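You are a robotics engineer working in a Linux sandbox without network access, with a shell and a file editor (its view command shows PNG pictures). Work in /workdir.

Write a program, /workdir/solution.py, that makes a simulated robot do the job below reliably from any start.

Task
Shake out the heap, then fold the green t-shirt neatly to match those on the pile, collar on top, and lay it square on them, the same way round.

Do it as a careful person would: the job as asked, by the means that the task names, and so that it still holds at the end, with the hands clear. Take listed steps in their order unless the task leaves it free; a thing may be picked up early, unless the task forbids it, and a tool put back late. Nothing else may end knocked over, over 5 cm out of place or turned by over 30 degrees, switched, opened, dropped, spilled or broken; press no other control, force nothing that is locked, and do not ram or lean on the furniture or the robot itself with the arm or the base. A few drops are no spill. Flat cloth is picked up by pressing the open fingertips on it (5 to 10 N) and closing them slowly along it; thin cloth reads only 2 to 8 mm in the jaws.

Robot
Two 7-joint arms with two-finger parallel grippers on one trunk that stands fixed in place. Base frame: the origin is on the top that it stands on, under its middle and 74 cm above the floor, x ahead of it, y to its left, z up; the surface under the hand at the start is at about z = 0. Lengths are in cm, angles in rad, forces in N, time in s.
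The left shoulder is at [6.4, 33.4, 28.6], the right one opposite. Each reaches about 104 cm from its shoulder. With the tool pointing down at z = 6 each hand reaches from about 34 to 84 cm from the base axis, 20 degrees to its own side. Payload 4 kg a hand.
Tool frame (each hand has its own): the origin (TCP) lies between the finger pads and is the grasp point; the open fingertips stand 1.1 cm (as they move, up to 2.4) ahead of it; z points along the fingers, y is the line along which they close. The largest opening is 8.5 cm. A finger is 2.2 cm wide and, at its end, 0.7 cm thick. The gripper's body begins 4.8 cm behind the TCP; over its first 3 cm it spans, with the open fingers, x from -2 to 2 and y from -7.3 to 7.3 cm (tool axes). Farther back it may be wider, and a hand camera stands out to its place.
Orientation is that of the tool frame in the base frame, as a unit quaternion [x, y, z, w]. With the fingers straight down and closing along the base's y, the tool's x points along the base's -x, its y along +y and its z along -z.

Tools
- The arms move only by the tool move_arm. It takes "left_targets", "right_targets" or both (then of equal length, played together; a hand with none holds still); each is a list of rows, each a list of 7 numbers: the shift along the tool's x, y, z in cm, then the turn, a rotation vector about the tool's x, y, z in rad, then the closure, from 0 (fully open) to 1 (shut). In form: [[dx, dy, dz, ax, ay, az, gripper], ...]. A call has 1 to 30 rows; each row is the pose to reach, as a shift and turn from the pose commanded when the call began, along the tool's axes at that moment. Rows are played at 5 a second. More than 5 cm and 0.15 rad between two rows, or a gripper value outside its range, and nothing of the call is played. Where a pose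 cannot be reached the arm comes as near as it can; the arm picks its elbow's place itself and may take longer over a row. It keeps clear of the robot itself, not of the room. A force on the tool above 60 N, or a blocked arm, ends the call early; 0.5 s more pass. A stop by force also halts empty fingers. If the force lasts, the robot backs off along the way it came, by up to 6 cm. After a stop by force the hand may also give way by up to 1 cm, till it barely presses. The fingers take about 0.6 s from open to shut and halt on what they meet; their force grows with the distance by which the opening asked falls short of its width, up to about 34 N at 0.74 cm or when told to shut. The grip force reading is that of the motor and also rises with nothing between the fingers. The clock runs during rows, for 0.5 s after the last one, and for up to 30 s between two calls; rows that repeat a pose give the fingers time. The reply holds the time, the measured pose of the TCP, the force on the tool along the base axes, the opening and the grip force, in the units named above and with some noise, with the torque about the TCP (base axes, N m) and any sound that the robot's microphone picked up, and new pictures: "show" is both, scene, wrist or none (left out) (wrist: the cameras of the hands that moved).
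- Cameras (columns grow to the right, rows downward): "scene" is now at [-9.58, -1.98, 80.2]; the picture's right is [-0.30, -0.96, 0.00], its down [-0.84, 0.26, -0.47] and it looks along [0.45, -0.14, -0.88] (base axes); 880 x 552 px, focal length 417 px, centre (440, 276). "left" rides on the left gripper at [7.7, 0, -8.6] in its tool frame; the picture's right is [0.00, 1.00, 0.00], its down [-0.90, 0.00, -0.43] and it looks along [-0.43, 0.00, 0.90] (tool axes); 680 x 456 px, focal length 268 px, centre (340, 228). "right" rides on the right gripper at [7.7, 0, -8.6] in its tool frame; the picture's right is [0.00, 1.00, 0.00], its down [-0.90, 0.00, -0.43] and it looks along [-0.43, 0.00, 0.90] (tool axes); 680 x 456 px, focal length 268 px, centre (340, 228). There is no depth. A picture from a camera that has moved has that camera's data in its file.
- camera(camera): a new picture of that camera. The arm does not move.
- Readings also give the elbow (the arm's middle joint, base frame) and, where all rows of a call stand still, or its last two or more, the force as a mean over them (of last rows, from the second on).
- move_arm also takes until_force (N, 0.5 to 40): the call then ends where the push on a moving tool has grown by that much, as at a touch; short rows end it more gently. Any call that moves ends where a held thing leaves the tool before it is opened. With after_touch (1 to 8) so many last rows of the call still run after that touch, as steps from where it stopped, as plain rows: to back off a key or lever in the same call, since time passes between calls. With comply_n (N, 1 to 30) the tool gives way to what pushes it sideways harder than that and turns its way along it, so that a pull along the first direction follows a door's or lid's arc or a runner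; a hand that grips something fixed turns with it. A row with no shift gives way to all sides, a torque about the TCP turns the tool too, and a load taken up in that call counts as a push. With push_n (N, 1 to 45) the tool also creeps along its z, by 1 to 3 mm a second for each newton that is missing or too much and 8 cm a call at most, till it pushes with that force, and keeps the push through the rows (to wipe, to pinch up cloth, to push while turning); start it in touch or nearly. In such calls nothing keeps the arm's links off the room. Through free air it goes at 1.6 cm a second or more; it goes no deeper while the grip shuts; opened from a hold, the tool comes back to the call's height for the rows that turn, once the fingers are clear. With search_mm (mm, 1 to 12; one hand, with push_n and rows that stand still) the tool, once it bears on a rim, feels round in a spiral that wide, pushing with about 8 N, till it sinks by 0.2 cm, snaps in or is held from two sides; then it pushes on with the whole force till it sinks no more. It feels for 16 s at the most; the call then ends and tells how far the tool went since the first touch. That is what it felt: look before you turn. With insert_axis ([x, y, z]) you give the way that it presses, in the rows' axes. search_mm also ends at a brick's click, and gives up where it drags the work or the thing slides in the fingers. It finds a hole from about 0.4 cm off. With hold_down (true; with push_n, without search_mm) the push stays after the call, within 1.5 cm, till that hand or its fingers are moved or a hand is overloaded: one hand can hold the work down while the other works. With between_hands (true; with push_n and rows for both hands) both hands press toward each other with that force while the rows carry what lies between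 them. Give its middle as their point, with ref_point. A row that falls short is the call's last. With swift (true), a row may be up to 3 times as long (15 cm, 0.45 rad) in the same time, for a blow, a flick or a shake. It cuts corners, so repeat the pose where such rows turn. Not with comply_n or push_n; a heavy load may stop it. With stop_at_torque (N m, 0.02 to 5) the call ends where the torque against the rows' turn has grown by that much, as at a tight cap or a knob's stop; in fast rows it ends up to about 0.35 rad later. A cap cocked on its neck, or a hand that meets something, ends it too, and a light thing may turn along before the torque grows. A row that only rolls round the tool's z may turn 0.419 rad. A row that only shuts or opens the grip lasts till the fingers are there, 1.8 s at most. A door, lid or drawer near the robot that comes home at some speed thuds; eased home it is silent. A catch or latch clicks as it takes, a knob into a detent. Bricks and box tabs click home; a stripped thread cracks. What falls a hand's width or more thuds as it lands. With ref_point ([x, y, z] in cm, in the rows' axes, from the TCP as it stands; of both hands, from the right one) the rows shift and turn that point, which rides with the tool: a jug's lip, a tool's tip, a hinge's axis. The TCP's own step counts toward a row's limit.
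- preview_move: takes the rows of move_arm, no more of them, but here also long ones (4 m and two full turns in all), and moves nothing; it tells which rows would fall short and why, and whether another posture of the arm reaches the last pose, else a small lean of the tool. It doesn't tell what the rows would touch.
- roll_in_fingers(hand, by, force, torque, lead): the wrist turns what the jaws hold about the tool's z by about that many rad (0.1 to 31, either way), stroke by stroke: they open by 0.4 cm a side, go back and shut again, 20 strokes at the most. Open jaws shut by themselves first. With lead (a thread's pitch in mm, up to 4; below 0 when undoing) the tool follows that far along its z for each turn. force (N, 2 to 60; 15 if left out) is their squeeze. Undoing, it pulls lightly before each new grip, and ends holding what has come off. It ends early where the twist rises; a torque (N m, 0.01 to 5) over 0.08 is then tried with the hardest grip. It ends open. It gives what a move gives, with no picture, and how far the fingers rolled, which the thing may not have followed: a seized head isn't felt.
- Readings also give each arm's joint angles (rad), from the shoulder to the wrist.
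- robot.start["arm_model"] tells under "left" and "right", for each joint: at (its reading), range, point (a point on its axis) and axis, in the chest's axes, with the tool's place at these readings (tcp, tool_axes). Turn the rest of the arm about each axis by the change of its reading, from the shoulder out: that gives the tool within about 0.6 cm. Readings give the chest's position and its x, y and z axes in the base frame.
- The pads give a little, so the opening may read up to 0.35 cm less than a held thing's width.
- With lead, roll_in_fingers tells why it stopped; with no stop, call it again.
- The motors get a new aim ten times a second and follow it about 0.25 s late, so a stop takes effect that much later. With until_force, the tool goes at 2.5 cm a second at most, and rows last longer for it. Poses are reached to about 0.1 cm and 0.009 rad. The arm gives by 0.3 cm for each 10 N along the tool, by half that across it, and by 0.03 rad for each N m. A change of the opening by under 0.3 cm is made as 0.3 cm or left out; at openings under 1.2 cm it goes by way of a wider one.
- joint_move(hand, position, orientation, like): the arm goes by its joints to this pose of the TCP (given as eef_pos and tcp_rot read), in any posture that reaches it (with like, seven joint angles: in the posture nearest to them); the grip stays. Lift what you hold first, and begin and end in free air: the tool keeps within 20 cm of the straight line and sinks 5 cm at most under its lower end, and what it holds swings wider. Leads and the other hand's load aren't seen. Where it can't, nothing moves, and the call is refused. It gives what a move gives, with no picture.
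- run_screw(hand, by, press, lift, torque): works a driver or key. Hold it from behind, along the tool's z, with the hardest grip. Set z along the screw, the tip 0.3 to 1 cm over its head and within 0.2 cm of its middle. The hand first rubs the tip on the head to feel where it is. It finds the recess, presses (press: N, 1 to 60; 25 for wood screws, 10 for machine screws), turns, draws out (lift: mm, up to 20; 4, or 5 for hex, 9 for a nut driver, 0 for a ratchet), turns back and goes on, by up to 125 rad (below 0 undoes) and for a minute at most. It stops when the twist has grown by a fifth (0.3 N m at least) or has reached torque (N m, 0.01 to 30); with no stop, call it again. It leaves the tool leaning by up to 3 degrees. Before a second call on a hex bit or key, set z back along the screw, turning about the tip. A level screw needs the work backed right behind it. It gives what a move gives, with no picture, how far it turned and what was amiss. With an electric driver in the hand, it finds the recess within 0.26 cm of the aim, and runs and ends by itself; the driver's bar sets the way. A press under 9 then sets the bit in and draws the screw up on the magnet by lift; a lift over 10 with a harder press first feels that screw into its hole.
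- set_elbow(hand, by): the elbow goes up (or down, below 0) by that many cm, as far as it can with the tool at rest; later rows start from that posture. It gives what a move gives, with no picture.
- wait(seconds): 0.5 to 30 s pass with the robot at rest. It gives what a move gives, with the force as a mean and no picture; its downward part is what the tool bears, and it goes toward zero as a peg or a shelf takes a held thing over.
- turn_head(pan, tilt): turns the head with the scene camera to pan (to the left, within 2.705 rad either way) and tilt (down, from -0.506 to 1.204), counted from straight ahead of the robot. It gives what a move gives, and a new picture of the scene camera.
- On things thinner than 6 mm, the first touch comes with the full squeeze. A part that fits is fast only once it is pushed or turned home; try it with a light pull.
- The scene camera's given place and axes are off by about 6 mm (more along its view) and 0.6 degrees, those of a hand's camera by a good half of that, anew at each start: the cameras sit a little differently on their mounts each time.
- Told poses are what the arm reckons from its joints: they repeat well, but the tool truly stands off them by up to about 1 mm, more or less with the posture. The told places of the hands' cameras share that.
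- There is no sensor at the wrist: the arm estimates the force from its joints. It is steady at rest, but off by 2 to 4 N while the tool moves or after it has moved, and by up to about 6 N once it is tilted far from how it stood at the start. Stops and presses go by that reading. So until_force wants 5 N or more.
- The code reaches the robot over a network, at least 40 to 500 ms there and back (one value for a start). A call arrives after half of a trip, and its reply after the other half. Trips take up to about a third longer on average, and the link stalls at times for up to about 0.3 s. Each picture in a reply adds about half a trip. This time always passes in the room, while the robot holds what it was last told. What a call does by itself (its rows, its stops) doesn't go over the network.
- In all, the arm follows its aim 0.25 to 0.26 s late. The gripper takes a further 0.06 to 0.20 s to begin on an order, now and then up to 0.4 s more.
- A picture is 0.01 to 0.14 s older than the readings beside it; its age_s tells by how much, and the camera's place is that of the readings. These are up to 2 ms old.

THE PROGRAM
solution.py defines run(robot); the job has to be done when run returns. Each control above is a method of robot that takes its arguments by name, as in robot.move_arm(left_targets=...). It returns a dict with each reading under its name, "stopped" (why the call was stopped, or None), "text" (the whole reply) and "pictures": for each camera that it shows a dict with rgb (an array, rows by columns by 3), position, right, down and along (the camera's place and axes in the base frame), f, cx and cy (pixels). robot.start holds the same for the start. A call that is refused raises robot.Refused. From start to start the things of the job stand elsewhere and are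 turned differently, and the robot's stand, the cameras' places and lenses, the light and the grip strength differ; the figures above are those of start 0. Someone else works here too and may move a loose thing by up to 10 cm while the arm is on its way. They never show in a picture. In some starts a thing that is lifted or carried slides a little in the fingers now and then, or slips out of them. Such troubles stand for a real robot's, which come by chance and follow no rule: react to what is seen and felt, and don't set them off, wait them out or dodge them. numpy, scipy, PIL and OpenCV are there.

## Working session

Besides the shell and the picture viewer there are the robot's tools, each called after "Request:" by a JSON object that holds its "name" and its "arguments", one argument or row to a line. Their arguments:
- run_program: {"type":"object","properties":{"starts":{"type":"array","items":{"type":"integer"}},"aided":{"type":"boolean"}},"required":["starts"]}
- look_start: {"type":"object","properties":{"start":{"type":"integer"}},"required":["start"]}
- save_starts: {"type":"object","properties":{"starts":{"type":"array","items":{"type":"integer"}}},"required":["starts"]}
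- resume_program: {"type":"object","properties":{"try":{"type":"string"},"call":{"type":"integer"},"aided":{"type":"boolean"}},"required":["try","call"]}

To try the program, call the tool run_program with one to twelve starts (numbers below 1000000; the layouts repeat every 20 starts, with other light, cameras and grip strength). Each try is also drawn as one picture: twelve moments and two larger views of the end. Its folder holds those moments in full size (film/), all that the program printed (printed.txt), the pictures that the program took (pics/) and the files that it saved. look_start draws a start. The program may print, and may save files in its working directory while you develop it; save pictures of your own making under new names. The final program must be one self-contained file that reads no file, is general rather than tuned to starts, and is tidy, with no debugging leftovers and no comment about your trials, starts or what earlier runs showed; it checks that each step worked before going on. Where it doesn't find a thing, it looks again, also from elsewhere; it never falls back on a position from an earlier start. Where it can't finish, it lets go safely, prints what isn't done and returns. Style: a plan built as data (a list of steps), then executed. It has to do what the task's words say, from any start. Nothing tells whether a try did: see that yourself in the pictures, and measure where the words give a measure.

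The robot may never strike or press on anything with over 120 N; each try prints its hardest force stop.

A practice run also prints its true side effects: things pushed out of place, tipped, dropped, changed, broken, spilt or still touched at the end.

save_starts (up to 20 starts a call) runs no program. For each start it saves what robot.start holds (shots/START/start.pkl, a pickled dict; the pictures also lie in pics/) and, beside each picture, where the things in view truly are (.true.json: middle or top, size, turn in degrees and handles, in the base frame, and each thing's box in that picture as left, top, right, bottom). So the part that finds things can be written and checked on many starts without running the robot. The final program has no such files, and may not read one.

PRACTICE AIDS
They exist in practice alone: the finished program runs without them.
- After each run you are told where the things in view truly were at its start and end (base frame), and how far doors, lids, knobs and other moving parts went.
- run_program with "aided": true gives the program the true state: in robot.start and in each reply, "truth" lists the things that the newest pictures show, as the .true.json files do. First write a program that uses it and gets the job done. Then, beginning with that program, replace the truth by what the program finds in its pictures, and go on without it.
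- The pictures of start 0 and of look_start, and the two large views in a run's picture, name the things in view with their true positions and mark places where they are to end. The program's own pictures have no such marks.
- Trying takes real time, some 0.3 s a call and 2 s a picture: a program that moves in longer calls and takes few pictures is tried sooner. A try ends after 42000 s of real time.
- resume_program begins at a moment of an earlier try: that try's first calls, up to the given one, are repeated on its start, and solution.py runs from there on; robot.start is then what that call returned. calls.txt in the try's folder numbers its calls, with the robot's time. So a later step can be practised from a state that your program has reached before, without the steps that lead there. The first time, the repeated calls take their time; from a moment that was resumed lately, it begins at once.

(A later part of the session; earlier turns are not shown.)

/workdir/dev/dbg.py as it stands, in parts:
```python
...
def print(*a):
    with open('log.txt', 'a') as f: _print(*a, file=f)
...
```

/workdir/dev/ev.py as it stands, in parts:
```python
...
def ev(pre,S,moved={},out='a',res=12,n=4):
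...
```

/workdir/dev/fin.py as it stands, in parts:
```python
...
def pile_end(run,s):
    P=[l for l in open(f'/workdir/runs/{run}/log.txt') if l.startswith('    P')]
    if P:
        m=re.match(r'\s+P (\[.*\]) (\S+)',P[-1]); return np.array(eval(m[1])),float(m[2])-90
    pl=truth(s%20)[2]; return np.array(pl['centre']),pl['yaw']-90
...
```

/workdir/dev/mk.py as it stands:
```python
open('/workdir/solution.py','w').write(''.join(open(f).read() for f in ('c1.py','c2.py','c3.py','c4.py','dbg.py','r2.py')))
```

```bash
cd /workdir/dev; cat c3.py c4.py
```

```text
# ---------------------------------------------------------------- the place of work

# Points of a hand that is ready to pinch, from its fingertips in the tool's axes.
HAND = np.array([[sx * x, sy * y, -back] for sx in (-1, 0, 1) for sy in (-1, 0, 1) for x, y, back in
                 ((1.1, 2.4, 0), (1.3, 2.9, 3.8), (1.8, 4.6, 5.8), (2, 6.3, 8), (2, 6.3, 10.5), (3.8, 3.8, 12.5),
                  (4.5, 4.5, 20))] + [[x, y, -back] for x in (6, 9.7) for y in (-2, 2) for back in (9, 13)])
FOOT = (5.5, 9.0)       # radius and height of the foot of the head's mast
MAST = (Block(Frame(np.array([-4, 0, 14.0]), 0), 21.6, 6.4), Block(Frame(np.array([-7, 0, 90.0]), 0), 19, 5))
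TABLE = Frame(33 * heading(45), 45)                         # on the front edge of the robot's top, heading off it
AISLE = Frame(np.zeros(3), bearing(SHOULDER["left"]))       # from the mast to the left arm's base
WORK = 25                                                   # the heading across the top in front of the robot

# Where the left hand waits while the right one looks, and where the right one waits while the left passes the mast.
IN_FRONT, BEHIND = Pose(np.array([34.0, 34.0, 36.0]), -40), Pose(np.array([-20.0, 25.0, 36.0]), 170)
PASSING, ASIDE = Pose(AISLE.at(15, 0, 38), -100), Pose(np.array([30.0, -12.0, 36.0]), -30)

PINCH = 3.2             # the opening from which two layers are pinched
CLOTH = 0.4             # the height of a shirt that lies flat
TILT = -55              # the fingers' lean as they lay the shoulders down
PRINT_DEPTH = 8.5       # from the collar's tips to the print
SIDE_FOLD = 9.2         # from the shirt's middle line to the fold on its left
GRIPS = {"left": 2.2, "right": 15.2}        # from the half fold to where each hand takes that side


def approach(pose):
    """The points that a hand sweeps while it comes in along its fingers."""
    return np.vstack([pose.backed(distance).tip + HAND @ pose.axes.T for distance in range(0, 16, 2)])


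def off_mast(points):
    foot = np.maximum(np.hypot(points[:, 0], points[:, 1]) - FOOT[0], points[:, 2] - FOOT[1])
    return min(foot.min(), *(np.maximum(block.distance(points), FOOT[1] - points[:, 2]).min() for block in MAST))


def half_apart(poses):
    return span(poses["left"].tip, poses["right"].tip) / 2


def in_aisle(spot):
    return span(spot, SHOULDER["left"]) < 24


def check_place(spot):
    if TABLE.local(spot)[0] > 0 or max(span(spot, shoulder) for shoulder in SHOULDER.values()) > 72:
        raise Trouble("the shirt lies where the hands cannot take it")


class Lane(namedtuple("Lane", "frame room cameras", defaults=({"left": -90, "right": -90},))):
    """A line along which the shirt is laid, how far the hands may go on it, and to which side each hand's camera is."""

    def abreast(self, along, up, half, lean=0.0):
        """Both hands side by side, with the jaws along the lane and the fingers leaned that way."""
        frame, along = self.frame, np.clip(along, -self.room, self.room)
        return {h: Pose(frame.at(along, SIDE[h] * half, up), frame.angle + self.cameras[h], lean * heading(frame.angle))
                for h in HANDS}


def in_line(frame, left, up):
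    """Both hands on a line along a half-folded shirt, with the jaws across it; the frame lies on its fold."""
    ahead, across = heading(frame.angle), heading(frame.angle - 90) * np.clip(-2.2 * left, 0, 20)
    right = Pose(frame.at(-GRIPS["right"], left, up), frame.angle, 7 * ahead + across).in_reach("right")
    return {"right": right,
            "left": Pose(frame.at(-GRIPS["left"], left, up), frame.angle, (right.lean @ ahead - 18) * ahead + across)}


class Site(namedtuple("Site", "hem collar hang fold cramped")):
    """The lanes for laying the hem flat, for laying the collar flat, for hanging by the shoulders and for the half fold."""

    @classmethod
    def beside(cls, pile):
        """In front of the robot, if the pile leaves room there; else in the aisle and on the pile's own top."""
        rightward = heading(TABLE.angle - 90)
        room = (pile.corners() @ rightward).min()
        if room > 22:
            hem, collar, fold = (Frame(np.array([x, y, 0.0]) + np.clip(room - needs, -6, 0) * rightward, angle)
                                 for x, y, angle, needs in ((32, 1, WORK, 39), (15, 0, 0, 35), (17, 1, WORK, 34)))
            return cls(Lane(hem, 16), Lane(collar, 34), Lane(fold.moved(5), 0), Lane(fold, 21), False)
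        outward, inward = {"left": 90, "right": -90}, {"left": -90, "right": 90}
        fold = Lane(pile.frame.moved(6.2 - pile.length / 2, -4.5), 21, inward)
        while off_mast(approach(fold.abreast(0, 1.6, 13, TILT)["left"])) < 1.6:
            fold = fold._replace(frame=fold.frame.moved(0, -0.5))
        return cls(Lane(AISLE.moved(20.5), 10, outward), Lane(AISLE.moved(9, 3), 16.5, outward),
                   Lane(fold.frame.moved(11, 4), 0, inward), fold, True)


# ---------------------------------------------------------------- the job

class Job:
    """The steps of the plan, and what they have found out so far."""

    def __init__(self, robot):
        self.robot, self.hands = robot, Hands(robot)
        self.camera_offset = np.zeros(2)
        self.pile = self.site = None
        self.handled = False        # whether the shirt has left the heap in which it was found
        self.laid_along = None      # the heading along which it was last laid out
        self.fold = None            # the half fold, as a frame that heads away from the collar
        self.length = None          # from there to the collar

    # -- looking

    def corrected(self, picture):
        return dict(picture, cx=picture["cx"] + self.camera_offset[0], cy=picture["cy"] + self.camera_offset[1])

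    def look(self, spot, roll=-70):
        """A picture from above by the right hand, with its wrist rolled that far and the left hand out of the way."""
        if in_aisle(spot) != (self.hands.pose("left").tip[0] < 0):
            self.hands.travel("right", ASIDE)
            self.hands.travel("left", PASSING)
        self.hands.travel("left", BEHIND if in_aisle(spot) else IN_FRONT)
        yaw = bearing(spot - SHOULDER["right"]) + (-15 if in_aisle(spot) else roll)
        return self.corrected(self.hands.look_down("right", spot, yaw))

    def search(self, find):
        """Looks round with the head until find makes something of the picture."""
        pan, tilt = self.robot.start["head pan, tilt"]
        for turn in (0, 0.6, -0.6, 1.3):
            try:
                return find(self.robot.turn_head(pan=pan + turn, tilt=tilt)["pictures"]["scene"])
            except Trouble as trouble:
                reason = trouble
                self.hands.travel("left", BEHIND if self.hands.pose("left").tip[0] < 0 else IN_FRONT)
        raise reason

    def see_shirt(self, spot):
        spot = level(spot, CLOTH)
        return printed(self.look(spot, -30), spot, 36, self.pile)

    # -- handling

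    def clearance(self, pose, mast_margin=-0.5):
        points = approach(pose)
        return min(off_mast(points) - mast_margin, self.pile.distance(points).min())

    def fit_in(self, hand, end, outward_lean=8.0):
        """The pose for pinching an end of the heap that keeps the hand off the pile and the mast."""
        def choice(turn, lean):
            outward = end.angle + 8 + turn
            yaw = outward + self.site.hem.cameras[hand] - 90 * SIDE[hand]
            pose = Pose(level(end.origin), yaw, -lean * heading(outward)).in_reach(hand, True)
            swing = abs(wrap(bearing(pose.backed(WRIST + 15).tip - SHOULDER[hand]) + 30 * SIDE[hand]))
            crowding = max(0.0, 1.2 - self.clearance(pose, 0.7)) + max(0.0, abs(pose.roll(hand)) - 165) + max(0.0, swing - 143) / 10
            cost = abs(turn) / 30 + abs(pose.lean @ heading(outward) + outward_lean) / 14 + crowding + crowding ** 2
            return cost, pose
        check_place(end.origin)
        options = [choice(turn, lean) for turn in range(-90, 91, 10) for lean in range(-24, 21, 4)]
        return min(options, key=lambda option: option[0])[1]

    def set_on(self, hand, pose, surface, opening):
        """The pose with the open fingertips on the surface, leaned about the jaws' line if the pile or the mast is near."""
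        def leaned(angle):
            stance = Pose(level(pose.tip, surface), pose.yaw, pose.lean + angle * heading(pose.yaw)).in_reach(hand, True)
            return stance.lifted(np.abs(stance.axes[2, :2]) @ (1.1, opening / 2))
        best = max(map(leaned, sorted(range(-16, 17, 4), key=abs)), key=lambda stance: min(self.clearance(stance), -0.5))
        if self.clearance(best) < -1:
            raise Trouble("the pile or the mast leaves no room for the %s hand" % hand)
        return best

    def pinch(self, poses, surface, opening=PINCH):
        """Presses the open fingertips on the cloth, closes them along it and lifts it a little."""
        poses = {h: self.set_on(h, pose, surface, opening) for h, pose in poses.items()}
        for hand in ("right", "left"):
            self.hands.travel(hand, poses[hand].backed(21))
        self.hands.move(Leg(backed(poses, 13), opening))
        widths = opening * np.array([1, 1, 0.67, 0.33, 0])
        heights = 0.1 - 0.022 * np.maximum(0, widths - 1) ** 2      # the tips close along an arc
        try:
            self.hands.move(Leg(lifted(poses, 1.2), opening), *(Leg(lifted(poses, z), w) for z, w in zip(heights, widths)),
                            Leg(lifted(poses, 0.25)), Leg(lifted(poses, 3.0)))
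        finally:
            self.hands.trail = []
        self.check_hold()
        return poses

    def check_hold(self, least=0.08):
        empty = [h for h in HANDS if self.hands.width(h) < least]
        if empty:
            raise Trouble("too little cloth is in the %s hand" % " and the ".join(empty))

    def stretch(self, line, most):
        """Draws the hands apart, at most until the cloth between them is taut; returns half their distance then.
        line gives their poses for half their distance."""
        taut = self.hands.move(Leg(line(most)), step=0.5, until_force=5.0)
        self.check_hold()
        return half_apart(self.hands.poses()) - 0.5 if taut else most

    def shake(self, line, heights):
        self.hands.move(*(Leg(line(height)) for height in heights for _ in range(2)), swift=True)
        self.check_hold()

    def lay(self, path, angle, step=4.6):
        """Follows the path, opens the jaws at its end and draws the hands straight up from the shirt, laid at that angle."""
        self.hands.move(*map(Leg, path), step=step)
        self.check_hold()
        end = path[-1]
        self.hands.move(Leg(lifted(end, 0.5), PINCH + 0.3), Leg(lifted(end, 1.5), rows=3), Leg(lifted(end, 15)))
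        self.laid_along = angle

    def let_go(self):
        """Carries the shirt back the way it came, if it is held, opens the jaws and draws the hands clear."""
        hands = self.hands
        if any(map(hands.shut, HANDS)):
            if hands.trail:
                self.handled, self.laid_along = True, None
                with suppress(Trouble, self.robot.Refused):
                    hands.move(*map(Leg, hands.trail[::-1]))
            hands.move(Leg(hands.poses(), PINCH + 0.3, 4))
            if any(map(hands.shut, HANDS)):
                raise Trouble("the jaws do not open")
        low = {h: pose for h, pose in hands.poses().items() if pose.tip[2] < 14}
        if low:
            hands.move(Leg(backed(low, 15)))

    # -- steps

    def find_pile(self):
        """Finds the pile by its print; views from three sides also tell how far the hand's camera is off."""
        spot = self.search(lambda picture: printed(picture, np.array([25.0, -10.0, 5.0]), 60)).emblem.mean(axis=0)
        self.camera_offset = np.zeros(2)
        spot = printed(self.look(spot), spot).emblem.mean(axis=0)
        aside = 12 * heading(bearing(spot - SHOULDER["right"]) + 35)
        pictures = [self.look(spot + aside), self.look(spot, -150), self.look(spot)]
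        spot, self.camera_offset = locate_print(pictures, spot)
        self.pile = Block.of(printed(self.corrected(pictures[-1]), spot, reach=13))

    def feel_pile(self):
        """Finds the height of the pile's top by a light touch."""
        frame = self.pile.frame
        touch = {"right": Pose(frame.origin, bearing(frame.origin - SHOULDER["right"]) - 70)}
        self.hands.trail = []
        self.hands.move(Leg(lifted(touch, 2.8), 0.0), Leg(lifted(touch, 2.8), rows=2))
        felt = self.hands.move(Leg(lifted(touch, -2.0)), step=0.25, until_force=5.0)
        top = self.hands.pose("right").tip[2] + 0.1
        self.hands.move(Leg(lifted(touch, 25), OPENING))
        if not felt or top > self.pile.top + 2.1:
            raise Trouble("the pile's top is not felt where it was seen")
        self.pile = self.pile._replace(frame=Frame(level(frame.origin, top), frame.angle))

    def measure_pile(self):
        """Measures the pile from straight above, and follows it if it has been moved."""
        pile = self.pile
        for _ in range(3):
            spot = pile.frame.origin
            picture = self.look(spot)
            pile = Block.of(printed(picture, printed(picture, spot, reach=13).emblem.mean(axis=0), reach=11))
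            if span(pile.frame.origin, spot) < 3:
                break
        if not 12 < pile.width < pile.length < 30:
            raise Trouble("the pile's outline is not that of a folded shirt")
        self.pile, self.site = pile, Site.beside(pile)

    def shake_out(self):
        """Lifts the heap by its two ends, shakes it and lays it down with the hem flat."""
        heap = self.search(lambda picture: largest(picture, np.array([20.0, -5.0, 2.0]), 55, self.pile))
        spot, lane = level(heap.middle, CLOTH), self.site.hem
        check_place(spot)
        ends = heap_ends(largest(self.look(spot, -135), spot, 35, self.pile), self.laid_along)
        left = self.fit_in("left", ends[0])
        right = self.fit_in("right", ends[1], 8 + max(0.0, left.lean @ heading(ends[0].angle)) / 2)
        poses = self.pinch({"left": left, "right": right}, -0.1)
        half = np.clip(half_apart(poses), 12, 20.5) if self.handled else 20.5
        self.handled = True
        self.hands.move(Leg(backed(poses, 16)), Leg(lane.abreast(-1, 37.6, half)))
        half = self.stretch(lambda half: lane.abreast(-1, 37.6, half), 23.4)
        self.shake(lambda up: lane.abreast(-1, up, half), (31.6, 41.6, 31.6, 39.6))
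        path = ((4, 33, 0), (1.5, 30.5, 0), (-10, 17.9, 1.2), (-13, 14.6, 1.7), (-16, 8.6, 3.5))
        self.lay([lane.abreast(along, up, max(half - slack, 11)) for along, up, slack in path], lane.frame.angle)

    def spread(self):
        """Lifts the shirt by its hem, shakes it and lays it down with the shoulders flat."""
        laid, lane = self.site.hem.frame, self.site.collar
        spot = laid.at(-3, 0, CLOTH)
        shirt = largest(self.look(spot, -30), spot, 36, self.pile)
        hem, bow = straight_edge(shirt, Frame(shirt.middle, laid.angle), 9)
        middle, width = sides(shirt, hem.moved(-6))
        if bow > 3 or not 24 < width < 36 or abs(hem.angle - laid.angle) > 25:
            raise Trouble("the hem does not lie open")
        if shirt.area < 21 * width:     # a bunched shirt hangs short, and would be laid beyond the top's edge
            lane = lane._replace(room=min(lane.room, 16.5))
        half = width / 2 - 2.8
        poses = self.pinch({h: Pose(middle.at(shirt.edge(middle, SIDE[h] * half)[0] - 3.5, SIDE[h] * half),
                                    middle.angle + lane.cameras[h]) for h in HANDS}, 0.0)
        half = half_apart(poses)
        self.hands.move(Leg(lane._replace(frame=middle).abreast(-4, 15, half)), Leg(lane.abreast(8, 43, half - 0.2)))
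        half = self.stretch(lambda half: lane.abreast(8, 43, half), half + 1)
        self.shake(lambda up: lane.abreast(8, up, half), (47, 40, 47, 44))
        path = ((0, 44), (1.5, 38), (12, 25.5), (16.5, 21), (27, 11), (33.5, 7))
        self.lay([lane.abreast(along, up, half) for along, up in path], lane.frame.angle)
        if self.site.cramped:       # takes the right hand from beside the left arm's base
            self.hands.move(Leg(lane.abreast(6, 34, half)))

    def halve(self):
        """Lifts the shirt by its shoulders and lays its upper half back over the lower one."""
        laid, hang, lane = self.site.collar.frame, self.site.hang, self.site.fold
        shirt = self.see_shirt(laid.at(11))
        frame = print_frame(shirt, laid.angle)
        seams = shoulders(shirt, frame, 7.7 if self.site.cramped else 8.5)
        if not 19 < span(*seams.values()) < 31:
            raise Trouble("the shoulders do not lie open")
        poses = self.pinch({h: Pose(seams[h] + 2.3 * heading(frame.angle), frame.angle + lane.cameras[h])
                            for h in HANDS}, 0.0)
        half = half_apart(poses)
        taken = lane._replace(frame=Frame((poses["left"].tip + poses["right"].tip) / 2, frame.angle))
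        self.hands.move(Leg(taken.abreast(5, 15, half)), Leg(taken.abreast(5, 42 + hang.frame.origin[2], half - 0.2)),
                        Leg(hang.abreast(0, 42, half - 0.2)))
        half = self.stretch(lambda half: hang.abreast(0, 42, half), half + 1)
        self.shake(lambda up: hang.abreast(0, up, half), (46, 39, 46, 42))
        path = ((-2.2, 40, 0), (-0.7, 35, 0), (8.3, 27, 0), (20.8, 15, 0),
                (13, 13, 0.3), (6, 9, 0.7), (0.7, 4.5, 1), (0, 1.6, 1))
        path = [lane.abreast(along, up, half - 0.3 * (up < 10), TILT * part) for along, up, part in path]
        if self.site.cramped:       # keeps the right wrist over the shirt, as there may be no room beyond the pile
            for poses in path:
                poses["right"] = poses["right"]._replace(lean=poses["right"].lean + 12 * heading(lane.frame.angle - 90))
        self.lay(path, lane.frame.angle, step=3.3)

    def measure_half(self):
        """Finds the half fold, and checks that it is straight and gives the length of the shirts on the pile."""
        end, cramped = self.site.fold.frame, self.site.cramped
        if cramped:
            spot = self.pile.frame.at(up=2 * CLOTH)
            shirt = printed(self.look(spot), spot)
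        else:
            self.measure_pile()
            shirt = self.see_shirt(end.at(4))
        frame = print_frame(shirt, end.angle)
        aside = frame.local(self.pile.frame.origin)[1] if cramped else 0.0
        edge, bow = straight_edge(shirt, frame.moved(0, aside), 8.5)
        self.fold = Frame(edge.at(0, -aside), (edge.angle + frame.angle) / 2)
        self.length = PRINT_DEPTH + frame.local(self.fold.origin)[0]
        crooked = bow > 1.5 or abs(self.length - self.pile.length) > 2.2 or abs(edge.angle - frame.angle) > 9
        if crooked and not cramped:
            raise Trouble("the half fold is not straight, or not as long as the pile")

    def take_side(self):
        """Pinches both halves along the line on which the shirt's left side is to fold."""
        surface = self.pile.top - 0.15 if self.site.cramped else 0.0      # the pile gives a little
        self.pinch(in_line(self.fold, SIDE_FOLD, 0), surface, 4.8)
        self.check_hold(0.33)

    def stack(self):
        """Lifts the shirt by that line, which folds its left side, and lays it on the pile so that the right one folds under."""
        fold, goal = self.fold, self.pile.frame.moved(self.length / 2 - 0.45)
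        midway = Frame((fold.origin + goal.origin) / 2, fold.angle + wrap(goal.angle - fold.angle) / 2)
        self.hands.move(Leg(in_line(fold, SIDE_FOLD - 3, 14)), Leg(in_line(fold, SIDE_FOLD - 14, 36)),
                        Leg(in_line(midway, 4, 37.6)), Leg(in_line(goal, 8.8, 35.5)), Leg(in_line(goal, 8.8, 35.5), rows=2))
        self.check_hold()
        self.hands.move(Leg(in_line(goal, 6.9, 34)), Leg(in_line(goal, -10.1, 17.5)), step=3)
        path = ((-5.1, 14), (-0.6, 7.5), (3.9, 3.2), (7.4, 1.7))
        self.lay([in_line(goal, left, up) for left, up in path], goal.angle, step=2.5)

    def inspect(self):
        """Compares the outline and the print of the stack with the pile as it was."""
        pile, frame = self.pile, self.pile.frame.moved(up=1.8)
        self.hands.move(Leg({"left": self.hands.pose("left").lifted(12)}))
        stack = printed(self.look(frame.origin), frame.origin, reach=13)
        emblem = print_frame(stack, frame.angle)
        over = [stack.edge(frame.turned(turn), np.arange(-8, 8.1, 2)).max() - size / 2
                for turn, size in ((0, pile.length), (180, pile.length), (90, pile.width), (270, pile.width))]
        if abs(frame.local(emblem.origin)[1]) > 2 or abs(emblem.angle - frame.angle) > 8 or max(over) > 2.5:
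            raise Trouble("the shirt does not lie square on the pile")


# ---------------------------------------------------------------- the plan

FIND, SHAKE, SPREAD, HALVE, CHECK = "find the pile", "shake out the heap", "spread the shirt", "fold it in half", "check the fold"
Step = namedtuple("Step", "name action back")       # back: the steps to go on from after a first, second, ... failure
PLAN = [
    Step(FIND, Job.find_pile, [FIND, FIND]),
    Step("feel the pile's height", Job.feel_pile, [FIND, FIND]),
    Step("measure the pile", Job.measure_pile, [FIND, FIND]),
    Step(SHAKE, Job.shake_out, [SHAKE, SHAKE, SHAKE]),
    Step(SPREAD, Job.spread, [SPREAD, SHAKE, SHAKE]),
    Step(HALVE, Job.halve, [HALVE, HALVE, SHAKE]),
    Step(CHECK, Job.measure_half, [CHECK, SHAKE]),
    Step("take it by its side", Job.take_side, [CHECK, CHECK]),
    Step("fold its sides under and lay it on the pile", Job.stack, [SHAKE]),
    Step("get it square on the pile", Job.inspect, []),
]


def run(robot):
    job, names = Job(robot), [step.name for step in PLAN]
    ways_back = {step.name: list(step.back) for step in PLAN}
    index = 0
    while index < len(PLAN):
        step = PLAN[index]
        try:
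            step.action(job)
            index += 1
            continue
        except (Trouble, robot.Refused) as trouble:
            print("Could not %s: %s." % (step.name, trouble))
        try:
            job.let_go()
        except (Trouble, robot.Refused) as trouble:
            print("Could not draw the hands clear: %s." % trouble)
            break
        if not ways_back[step.name]:
            break
        index = names.index(ways_back[step.name].pop(0))
    print("Not done: %s." % "; ".join(names[index:]) if index < len(PLAN) else "The shirt lies folded on the pile.")
```

```bash
cd /workdir/dev; cat dbg.py r2.py; cat ev.py; ls /workdir/runs | tail -30
```

```text
# ---- development logging
import time as _time
_print = print
def print(*a):
    with open('log.txt', 'a') as f: _print(*a, file=f)
JOBS = []
def _tap(owner, name, text):
    f = getattr(owner, name) if not isinstance(owner, dict) else owner[name]
    def call(*a, **k):
        r = f(*a, **k); print(text(r, *a)); return r
    owner.__setitem__(name, call) if isinstance(owner, dict) else setattr(owner, name, call)
_tap(Job, "__init__", lambda r, job, *a: JOBS.append(job) or "job")
_tap(globals(), "locate_print", lambda r, *a: f"pile seen {r[0]} {r[1]}")
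_tap(globals(), "straight_edge", lambda r, *a: f"edge {r}")
_tap(globals(), "print_frame", lambda r, *a: f"print {r}")
_tap(globals(), "shoulders", lambda r, *a: f"shoulders {r} {span(*r.values()):.1f}")
_tap(Job, "stretch", lambda r, job, line, most: f"stretch {r:.2f} of {most:.2f}")
_tap(Job, "fit_in", lambda r, *a: f"G1 {r}")
_tap(Job, "set_on", lambda r, job, *a: f"set_on {r} {job.clearance(r):.1f}")
_tap(Job, "see_shirt", lambda r, job, *a: f"pile is {job.pile}")
_tap(Job, "take_side", lambda r, job: f"half-folded {job.fold} length {job.length:.2f}")
_tap(Job, "feel_pile", lambda r, job: f"pile felt {job.pile.top:.2f}")
PLAN = [s._replace(action=getattr(Job, s.action.__name__)) for s in PLAN]
class Spy:
    def __init__(s, robot):
        s.__dict__.update(robot=robot, start=robot.start, Refused=robot.Refused, t0=_time.time(), n=0, t=0)
    def __getattr__(s, name):
        def call(**kw):
            import traceback
            tag = "/".join(f.name for f in traceback.extract_stack()[:-1] if f.filename == __file__ and f.name not in ("run", "move", "play", "core_run", "call"))
            s.n += 1
            if s.t > V["limit"] and tag == "shake_out/pinch/travel": raise SystemError("time")
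            F = V.get("fault")
            if F and F[0] == tag and name == "move_arm" and F[1] + "_targets" in kw and kw[F[1] + "_targets"][-1][6] > .99 and F[3] > 0:
                V["fault"] = F[:3] + (F[3] - 1,); rows = kw[F[1] + "_targets"]; print("FAULT", F)
                if F[2] == "miss":
                    for row in rows[:-1]: row[2] = min(row[2], rows[-1][2] + 0.5)
                else:
                    k = len(rows) // 2 if tag == "stack" else 0
                    for row in rows[k:k + 4]: row[6] = 0.65
            if name == "move_arm" and tag.startswith(("take_side", "stack")) and len(kw.get("right_targets", [])) > 6: kw["show"] = "both"
            try: r = getattr(s.robot, name)(**kw)
            except Exception as e: print(f"#{s.n} {tag} {name} REFUSED {e}"); raise
            s.t = r.get("t") or s.t
            hs = [h for h in HANDS if h + "_targets" in kw or kw.get("hand") == h]
            print(f"#{s.n} {tag} {name} rows={len(kw.get(hs[0] + '_targets', [])) if hs else ''} t={r.get('t')} real={_time.time()-s.t0:.0f} {'PIC' if r.get('pictures') else ''} {r.get('stopped') or ''}", *[f"\n    {h[0]} p={r[h+'_eef_pos']} F={r[h+'_force']} w={r[h+'_width']} g={r[h+'_grip_force']} q={np.round(r[h+'_joint angles'],2).tolist()}" for h in hs])
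            for l in r["text"].split("\n"):
                if l and not l.startswith(("taken", "stopped in row", "stops so far", "left_", "right_", "t:", "chest", "head", "left joints", "right joints")): print("    !", l)
            for t in r.get("truth") or []:
                if "club" in t["name"]: print("    T", t["centre"], t["own_corners"], t["neck"], t["lies_open"])
                if "folded" in t["name"] and t["centre"][2] > 4.5: print("    P", t["centre"], t.get("yaw"))
            return r
        return call

V = dict(limit=1e9)
core_run = run
def run(robot):
    import traceback
    np.set_printoptions(precision=2, suppress=True, legacy="1.25")
    try:
        core_run(Spy(robot))
    except Exception:
        print("FAILED", traceback.format_exc())
from fin import *
exec(open('c1.py').read()+open('c2.py').read())
np.set_printoptions(precision=1,suppress=True)
def camoff(run,s):
    R=[p for p in pics(run,'right') if not os.path.basename(p).startswith('000')]
    pl=truth(s%20)[2]
    P=[loadpic(p) for p in R[:4]]
    spot=printed(P[0],np.array([*pl['centre'][:2],5.])).emblem.mean(0)
    return locate_print(P[1:4],spot)[1],R
def ev(pre,S,moved={},out='a',res=12,n=4):
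    ims=[]
    for s in S:
        run=f'{pre}_start{s}'; off,R=camoff(run,s); pl=truth(s%20)[2]
        x,y,yaw=moved.get(s,(*pl['centre'][:2],pl['yaw'])); c=np.array([x,y,5.2]); a=yaw-90
        p=loadpic(R[-1]); p['cx']+=off[0]; p['cy']+=off[1]
        F=Frame(level(c,7.6),a); st=printed(p,F.origin,reach=13); em=print_frame(st,a)
        E={k:st.edge(F.turned(t),np.arange(-w,w+.1,.5)) for k,t,w in(('fold',0,7),('collar',180,7),('L',90,8),('R',270,8))}
        half=dict(fold=11.45,collar=11.45,L=9.45,R=9.45)
        med={k:np.median(v) for k,v in E.items()}; med['collar']=np.percentile(E['collar'],90)
        print(s,f"size {med['fold']+med['collar']:.1f}x{med['L']+med['R']:.1f}",' '.join(f"{k} {med[k]-half[k]:+.1f}(max{E[k].max()-half[k]:+.1f})" for k in E),f'print aside {F.local(em.origin)[1]:+.1f} turn {em.angle-a:+.0f}')
        im=gm(rortho(p,c,a+180,15,res,7.6),.6)
        Q=[rpx(c+x*hd(a)+y*hd(a+90),c,a+180,15,res) for x,y in((11.45,9.45),(11.45,-9.45),(-11.45,-9.45),(-11.45,9.45))]
        cv2.polylines(im,[np.array(Q)],True,(255,0,0),1); cv2.putText(im,str(s),(4,20),0,.7,(255,0,0),2); ims.append(im)
    save(f'/workdir/pics/{out}.png',tile(ims,n)); print('saved')
if __name__=='__main__': ev('016',range(60,72),{64:(16.6,-9.8,138),68:(22.8,-3.5,143)})
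013_start3
013_start4
013_start5
013_start6
013_start8
013_start9
014_start54
015_start48
016_start60
016_start61
016_start62
016_start63
016_start64
016_start65
016_start66
016_start67
016_start68
016_start69
016_start70
016_start71
017_start104
017_start108
017_start124
017_start128
017_start144
017_start148
017_start164
017_start168
017_start24
017_start28
```

```bash
cd /workdir/dev; python3 mk.py; python3 -c "import ast;ast.parse(open('/workdir/solution.py').read())"; for i in 1 2 3 4; do cp c$i.py c${i}_018.py; done
```

```text
(no output)
```

Request:
{"name": "run_program", "arguments": {
  "starts": [184,188,204,208,224,228,244,248,264,268],
  "aided": true
}}

```text
start 184: the program ran to its end; ended at 244 s after 70 calls; force stops 0; side effects: none; picture: runs/018_start184/film.png
truly, at the start (base frame, cm): green club t-shirt middle [0.6, 15.9, 3.4], its own corners (two of the hem, then the upper outer ends) [[7.7, 19.5, 0.1], [1.5, 15.9, 0.1], [-7.5, 23.3, 0.1], [8.4, 10.8, 0.1]], the middle of its top edge [-8.4, 14.9, 0.8], 20% lying open; folded green t-shirt middle [16.3, -9.3, 5.2], turned 140.0 degrees; folded green t-shirt middle [15.7, -10.5, 3.1], turned 142.0 degrees; folded green t-shirt middle [16.3, -10.3, 1.0], turned 139.0 degrees
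truly, at the end (base frame, cm): green club t-shirt middle [18.4, -7.3, 7.7], its own corners (two of the hem, then the upper outer ends) [[15.7, -4.8, 6.8], [23.4, -6.6, 7.7], [6.3, -10.5, 6.6], [13.1, -6.6, 6.9]], the middle of its top edge [11.0, -16.5, 6.4], 29% lying open; folded green t-shirt middle [16.3, -9.3, 5.2], turned 141.0 degrees; folded green t-shirt middle [15.7, -10.5, 3.1], turned 142.0 degrees; folded green t-shirt middle [16.3, -10.3, 1.0], turned 139.0 degrees

start 188: the program ran to its end; ended at 244 s after 70 calls; force stops 0; side effects: none; picture: runs/018_start188/film.png
truly, at the start (base frame, cm): green club t-shirt middle [-0.8, 15.7, 3.4], its own corners (two of the hem, then the upper outer ends) [[5.2, 21.0, 0.1], [0.1, 15.9, 0.1], [-10.4, 20.9, 0.1], [8.1, 12.7, 0.1]], the middle of its top edge [-9.3, 12.5, 0.8], 20% lying open; folded green t-shirt middle [22.3, -3.0, 5.2], turned 146.0 degrees; folded green t-shirt middle [21.8, -4.2, 3.1], turned 147.0 degrees; folded green t-shirt middle [22.6, -4.1, 1.0], turned 144.0 degrees
truly, at the end (base frame, cm): green club t-shirt middle [22.9, -3.1, 7.7], its own corners (two of the hem, then the upper outer ends) [[18.8, -1.3, 6.4], [11.1, -6.1, 7.9], [22.4, -8.2, 7.7], [18.9, -6.2, 6.3]], the middle of its top edge [15.8, -9.2, 7.0], 28% lying open; folded green t-shirt middle [22.3, -3.0, 5.2], turned 146.0 degrees; folded green t-shirt middle [21.8, -4.2, 3.1], turned 147.0 degrees; folded green t-shirt middle [22.6, -4.1, 1.0], turned 144.0 degrees

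start 204: the program ran to its end; ended at 240 s after 71 calls; force stops 0; side effects: none; picture: runs/018_start204/film.png
truly, at the start (base frame, cm): green club t-shirt middle [0.6, 15.9, 3.4], its own corners (two of the hem, then the upper outer ends) [[7.7, 19.5, 0.1], [1.5, 15.9, 0.1], [-7.5, 23.3, 0.1], [8.4, 10.8, 0.1]], the middle of its top edge [-8.4, 14.9, 0.8], 20% lying open; folded green t-shirt middle [16.3, -9.3, 5.2], turned 140.0 degrees; folded green t-shirt middle [15.7, -10.5, 3.1], turned 142.0 degrees; folded green t-shirt middle [16.3, -10.3, 1.0], turned 139.0 degrees
truly, at the end (base frame, cm): green club t-shirt middle [17.3, -8.4, 7.9], its own corners (two of the hem, then the upper outer ends) [[11.0, -13.0, 6.5], [14.0, -11.8, 7.4], [15.7, -8.2, 8.1], [14.4, -6.6, 6.3]], the middle of its top edge [10.3, -16.5, 6.8], 27% lying open; folded green t-shirt middle [16.6, -9.7, 5.2], turned 139.0 degrees; folded green t-shirt middle [15.8, -10.7, 3.1], turned 140.0 degrees; folded green t-shirt middle [16.3, -10.2, 1.0], turned 139.0 degrees

start 208: the program ran to its end; ended at 241 s after 70 calls; force stops 0; side effects: none; picture: runs/018_start208/film.png
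truly, at the start (base frame, cm): green club t-shirt middle [-0.8, 15.7, 3.4], its own corners (two of the hem, then the upper outer ends) [[5.2, 21.0, 0.1], [0.1, 15.9, 0.1], [-10.4, 20.9, 0.1], [8.1, 12.7, 0.1]], the middle of its top edge [-9.3, 12.5, 0.8], 20% lying open; folded green t-shirt middle [22.3, -3.0, 5.2], turned 146.0 degrees; folded green t-shirt middle [21.8, -4.2, 3.1], turned 147.0 degrees; folded green t-shirt middle [22.6, -4.1, 1.0], turned 144.0 degrees
truly, at the end (base frame, cm): green club t-shirt middle [23.9, -1.5, 7.5], its own corners (two of the hem, then the upper outer ends) [[21.3, -8.6, 6.4], [28.7, -3.3, 7.1], [10.2, -7.0, 6.3], [24.0, 9.5, 6.7]], the middle of its top edge [25.4, -14.2, 6.6], 29% lying open; folded green t-shirt middle [22.7, -3.4, 5.2], turned 143.0 degrees; folded green t-shirt middle [22.1, -4.5, 3.1], turned 145.0 degrees; folded green t-shirt middle [22.6, -4.0, 1.0], turned 144.0 degrees

start 224: the program ran to its end; ended at 243 s after 70 calls; force stops 0; side effects: none; picture: runs/018_start224/film.png
truly, at the start (base frame, cm): green club t-shirt middle [0.6, 15.9, 3.4], its own corners (two of the hem, then the upper outer ends) [[7.7, 19.5, 0.1], [1.5, 15.9, 0.1], [-7.5, 23.3, 0.1], [8.4, 10.8, 0.1]], the middle of its top edge [-8.4, 14.9, 0.8], 20% lying open; folded green t-shirt middle [16.3, -9.3, 5.2], turned 141.0 degrees; folded green t-shirt middle [15.7, -10.5, 3.1], turned 142.0 degrees; folded green t-shirt middle [16.3, -10.3, 1.0], turned 139.0 degrees
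truly, at the end (base frame, cm): green club t-shirt middle [16.8, -8.1, 7.8], its own corners (two of the hem, then the upper outer ends) [[13.1, -11.3, 6.8], [12.8, -11.0, 8.1], [7.4, -11.9, 6.6], [10.8, -10.2, 6.3]], the middle of its top edge [8.6, -17.3, 6.4], 29% lying open; folded green t-shirt middle [16.4, -9.4, 5.2], turned 141.0 degrees; folded green t-shirt middle [15.7, -10.5, 3.1], turned 142.0 degrees; folded green t-shirt middle [16.3, -10.3, 1.0], turned 139.0 degrees

start 228: the program ran to its end; ended at 237 s after 70 calls; force stops 0; side effects: none; picture: runs/018_start228/film.png
truly, at the start (base frame, cm): green club t-shirt middle [-0.8, 15.7, 3.4], its own corners (two of the hem, then the upper outer ends) [[5.2, 21.0, 0.1], [0.1, 15.9, 0.1], [-10.4, 20.9, 0.1], [8.1, 12.7, 0.1]], the middle of its top edge [-9.3, 12.5, 0.8], 20% lying open; folded green t-shirt middle [22.3, -3.0, 5.2], turned 146.0 degrees; folded green t-shirt middle [21.8, -4.2, 3.1], turned 147.0 degrees; folded green t-shirt middle [22.6, -4.1, 1.0], turned 144.0 degrees
truly, at the end (base frame, cm): green club t-shirt middle [24.8, -1.8, 7.8], its own corners (two of the hem, then the upper outer ends) [[20.4, -2.9, 6.8], [26.5, -6.0, 7.6], [23.6, -7.6, 7.6], [19.2, -1.9, 6.3]], the middle of its top edge [17.2, -11.7, 6.4], 27% lying open; folded green t-shirt middle [22.3, -3.0, 5.2], turned 146.0 degrees; folded green t-shirt middle [21.8, -4.2, 3.1], turned 147.0 degrees; folded green t-shirt middle [22.6, -4.1, 1.0], turned 144.0 degrees

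start 244: the program ran to its end; ended at 234 s after 70 calls; force stops 0; side effects: none; picture: runs/018_start244/film.png
truly, at the start (base frame, cm): green club t-shirt middle [0.6, 15.9, 3.4], its own corners (two of the hem, then the upper outer ends) [[7.7, 19.5, 0.1], [1.5, 15.9, 0.1], [-7.5, 23.3, 0.1], [8.4, 10.8, 0.1]], the middle of its top edge [-8.4, 14.9, 0.8], 20% lying open; folded green t-shirt middle [16.3, -9.3, 5.2], turned 141.0 degrees; folded green t-shirt middle [15.7, -10.5, 3.1], turned 142.0 degrees; folded green t-shirt middle [16.3, -10.3, 1.0], turned 139.0 degrees
truly, at the end (base frame, cm): green club t-shirt middle [16.7, -8.7, 7.6], its own corners (two of the hem, then the upper outer ends) [[11.0, -14.6, 6.4], [8.3, -8.1, 6.9], [15.8, -10.6, 7.1], [12.8, -8.5, 7.0]], the middle of its top edge [9.6, -16.8, 6.7], 28% lying open; folded green t-shirt middle [16.2, -9.3, 5.2], turned 141.0 degrees; folded green t-shirt middle [15.7, -10.5, 3.1], turned 142.0 degrees; folded green t-shirt middle [16.3, -10.2, 1.0], turned 139.0 degrees

start 248: the program ran to its end; ended at 262 s after 70 calls; force stops 0; side effects: none; picture: runs/018_start248/film.png
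truly, at the start (base frame, cm): green club t-shirt middle [-0.8, 15.7, 3.4], its own corners (two of the hem, then the upper outer ends) [[5.2, 21.0, 0.1], [0.1, 15.9, 0.1], [-10.4, 20.9, 0.1], [8.1, 12.7, 0.1]], the middle of its top edge [-9.3, 12.5, 0.8], 20% lying open; folded green t-shirt middle [22.3, -3.0, 5.2], turned 146.0 degrees; folded green t-shirt middle [21.8, -4.2, 3.1], turned 147.0 degrees; folded green t-shirt middle [22.6, -4.1, 1.0], turned 144.0 degrees
truly, at the end (base frame, cm): green club t-shirt middle [24.0, -0.9, 7.9], its own corners (two of the hem, then the upper outer ends) [[21.3, 0.6, 6.8], [27.0, 0.4, 8.2], [15.7, -8.5, 7.0], [17.2, -2.8, 6.9]], the middle of its top edge [15.5, -10.5, 6.6], 28% lying open; folded green t-shirt middle [22.3, -3.0, 5.2], turned 146.0 degrees; folded green t-shirt middle [21.8, -4.2, 3.1], turned 147.0 degrees; folded green t-shirt middle [22.6, -4.1, 1.0], turned 144.0 degrees

start 264: the program ran to its end; ended at 256 s after 71 calls; force stops 0; side effects: none; picture: runs/018_start264/film.png
truly, at the start (base frame, cm): green club t-shirt middle [0.6, 15.9, 3.4], its own corners (two of the hem, then the upper outer ends) [[7.7, 19.5, 0.1], [1.5, 15.9, 0.1], [-7.5, 23.3, 0.1], [8.4, 10.8, 0.1]], the middle of its top edge [-8.4, 14.9, 0.8], 20% lying open; folded green t-shirt middle [16.3, -9.3, 5.2], turned 141.0 degrees; folded green t-shirt middle [15.7, -10.5, 3.1], turned 142.0 degrees; folded green t-shirt middle [16.3, -10.3, 1.0], turned 139.0 degrees
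truly, at the end (base frame, cm): green club t-shirt middle [15.6, -9.6, 7.5], its own corners (two of the hem, then the upper outer ends) [[9.7, -18.7, 6.4], [7.5, -11.8, 6.4], [17.0, -11.4, 7.1], [11.4, -8.6, 6.6]], the middle of its top edge [9.0, -17.4, 7.7], 28% lying open; folded green t-shirt middle [16.7, -9.7, 5.2], turned 140.0 degrees; folded green t-shirt middle [16.0, -10.8, 3.1], turned 141.0 degrees; folded green t-shirt middle [16.6, -10.5, 1.0], turned 139.0 degrees

start 268: the program ran to its end; ended at 234 s after 70 calls; force stops 0; side effects: none; picture: runs/018_start268/film.png
truly, at the start (base frame, cm): green club t-shirt middle [-0.8, 15.7, 3.4], its own corners (two of the hem, then the upper outer ends) [[5.2, 21.0, 0.1], [0.1, 15.9, 0.1], [-10.4, 20.9, 0.1], [8.1, 12.7, 0.1]], the middle of its top edge [-9.3, 12.5, 0.8], 20% lying open; folded green t-shirt middle [22.3, -3.0, 5.2], turned 146.0 degrees; folded green t-shirt middle [21.8, -4.2, 3.1], turned 147.0 degrees; folded green t-shirt middle [22.6, -4.1, 1.0], turned 144.0 degrees
truly, at the end (base frame, cm): green club t-shirt middle [23.0, -2.1, 7.8], its own corners (two of the hem, then the upper outer ends) [[19.5, -9.4, 6.4], [16.0, -7.5, 6.7], [24.7, -6.0, 8.5], [21.6, -2.0, 6.7]], the middle of its top edge [17.1, -9.7, 6.9], 26% lying open; folded green t-shirt middle [22.3, -3.0, 5.2], turned 146.0 degrees; folded green t-shirt middle [21.8, -4.2, 3.1], turned 147.0 degrees; folded green t-shirt middle [22.6, -4.1, 1.0], turned 144.0 degrees
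```

```bash
cd /workdir/dev; cat > e18.py <<'EOF'
from ev import *
S=[184,204,224,244,264,188,208,228,248,268]
mv={s:(*pile_end(f'018_start{s}',s)[0][:2], pile_end(f'018_start{s}',s)[1]+90) for s in S}
print(mv)
ev('018',S,mv,n=5,res=11)
EOF
python3 e18.py; for s in 184 204 224 244 264 188 208 228 248 268; do echo == $s; grep -E "Could|Not done|lies folded|half-folded|FAILED" ../runs/018_start$s/log.txt; done
```

```text
{184: (np.float64(16.3), np.float64(-9.3), 141.0), 204: (np.float64(16.6), np.float64(-9.7), 139.0), 224: (np.float64(16.4), np.float64(-9.4), 141.0), 244: (np.float64(16.2), np.float64(-9.3), 141.0), 264: (np.float64(16.7), np.float64(-9.7), 140.0), 188: (np.float64(22.3), np.float64(-3.0), 146.0), 208: (np.float64(22.7), np.float64(-3.4), 143.0), 228: (np.float64(22.3), np.float64(-3.0), 146.0), 248: (np.float64(22.3), np.float64(-3.0), 146.0), 268: (np.float64(22.3), np.float64(-3.0), 146.0)}
184 size 23.9x18.8 fold +1.8(max+4.0) collar -0.9(max-0.6) L -0.0(max+0.6) R -0.1(max+0.1) print aside -1.4 turn +2
204 size 22.3x19.7 fold +0.3(max+1.7) collar -0.9(max-0.7) L +0.7(max+1.4) R +0.1(max+0.5) print aside -0.7 turn +4
224 size 24.2x18.6 fold +1.2(max+2.3) collar +0.1(max+0.2) L +0.1(max+1.3) R -0.4(max+0.0) print aside -0.3 turn -3
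244 size 21.7x19.4 fold -0.3(max-0.0) collar -0.8(max-0.4) L +0.1(max+0.4) R +0.4(max+0.5) print aside -0.6 turn -2
264 size 23.5x19.4 fold -0.7(max-0.5) collar +1.3(max+1.4) L +1.0(max+1.1) R -0.5(max-0.3) print aside -0.2 turn -2
188 size 22.9x19.7 fold +0.3(max+1.7) collar -0.3(max-0.0) L -0.3(max-0.1) R +1.1(max+1.4) print aside -0.3 turn -2
208 size 21.7x18.8 fold -0.1(max+2.4) collar -1.1(max-0.1) L +0.7(max+1.2) R -0.9(max+0.1) print aside -1.2 turn +15
228 size 22.0x18.4 fold -0.3(max+2.1) collar -0.6(max-0.4) L -0.7(max-0.6) R +0.2(max+0.3) print aside -1.4 turn +4
248 size 23.5x18.0 fold +1.1(max+3.9) collar -0.5(max+0.1) L -0.4(max+0.1) R -0.5(max-0.2) print aside -1.4 turn +4
268 size 21.9x19.1 fold +0.3(max+0.8) collar -1.3(max-1.1) L -0.1(max+0.1) R +0.3(max+0.7) print aside -0.8 turn +2
saved
== 184
half-folded Frame(origin=array([29.22, -4.23,  7.13]), angle=48.750366018805536) length 22.57
Could not get it square on the pile: the shirt does not lie square on the pile.
Not done: get it square on the pile.
== 204
half-folded Frame(origin=array([27.2 , -3.44,  6.86]), angle=51.00324055937047) length 21.48
The shirt lies folded on the pile.
== 224
half-folded Frame(origin=array([26.48, -2.68,  7.01]), angle=48.98964533688071) length 24.13
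The shirt lies folded on the pile.
== 244
half-folded Frame(origin=array([25.69, -3.22,  7.08]), angle=49.732775772758146) length 22.33
The shirt lies folded on the pile.
== 264
half-folded Frame(origin=array([25.83, -3.04,  6.76]), angle=52.34916742316717) length 21.83
The shirt lies folded on the pile.
== 188
half-folded Frame(origin=array([32.76,  4.8 ,  6.98]), angle=55.09719418738661) length 21.42
The shirt lies folded on the pile.
== 208
half-folded Frame(origin=array([34.94,  0.52,  6.8 ]), angle=46.353800214795804) length 18.48
Could not get it square on the pile: the shirt does not lie square on the pile.
Not done: get it square on the pile.
== 228
half-folded Frame(origin=array([31.89,  3.37,  6.88]), angle=55.30350299732261) length 21.33
Could not get it square on the pile: the shirt does not lie square on the pile.
Not done: get it square on the pile.
== 248
half-folded Frame(origin=array([33.89,  3.96,  6.85]), angle=57.48138927436226) length 22.84
Could not get it square on the pile: the shirt does not lie square on the pile.
Not done: get it square on the pile.
== 268
half-folded Frame(origin=array([32.35,  3.64,  6.88]), angle=54.9208973720957) length 22.33
The shirt lies folded on the pile.
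```

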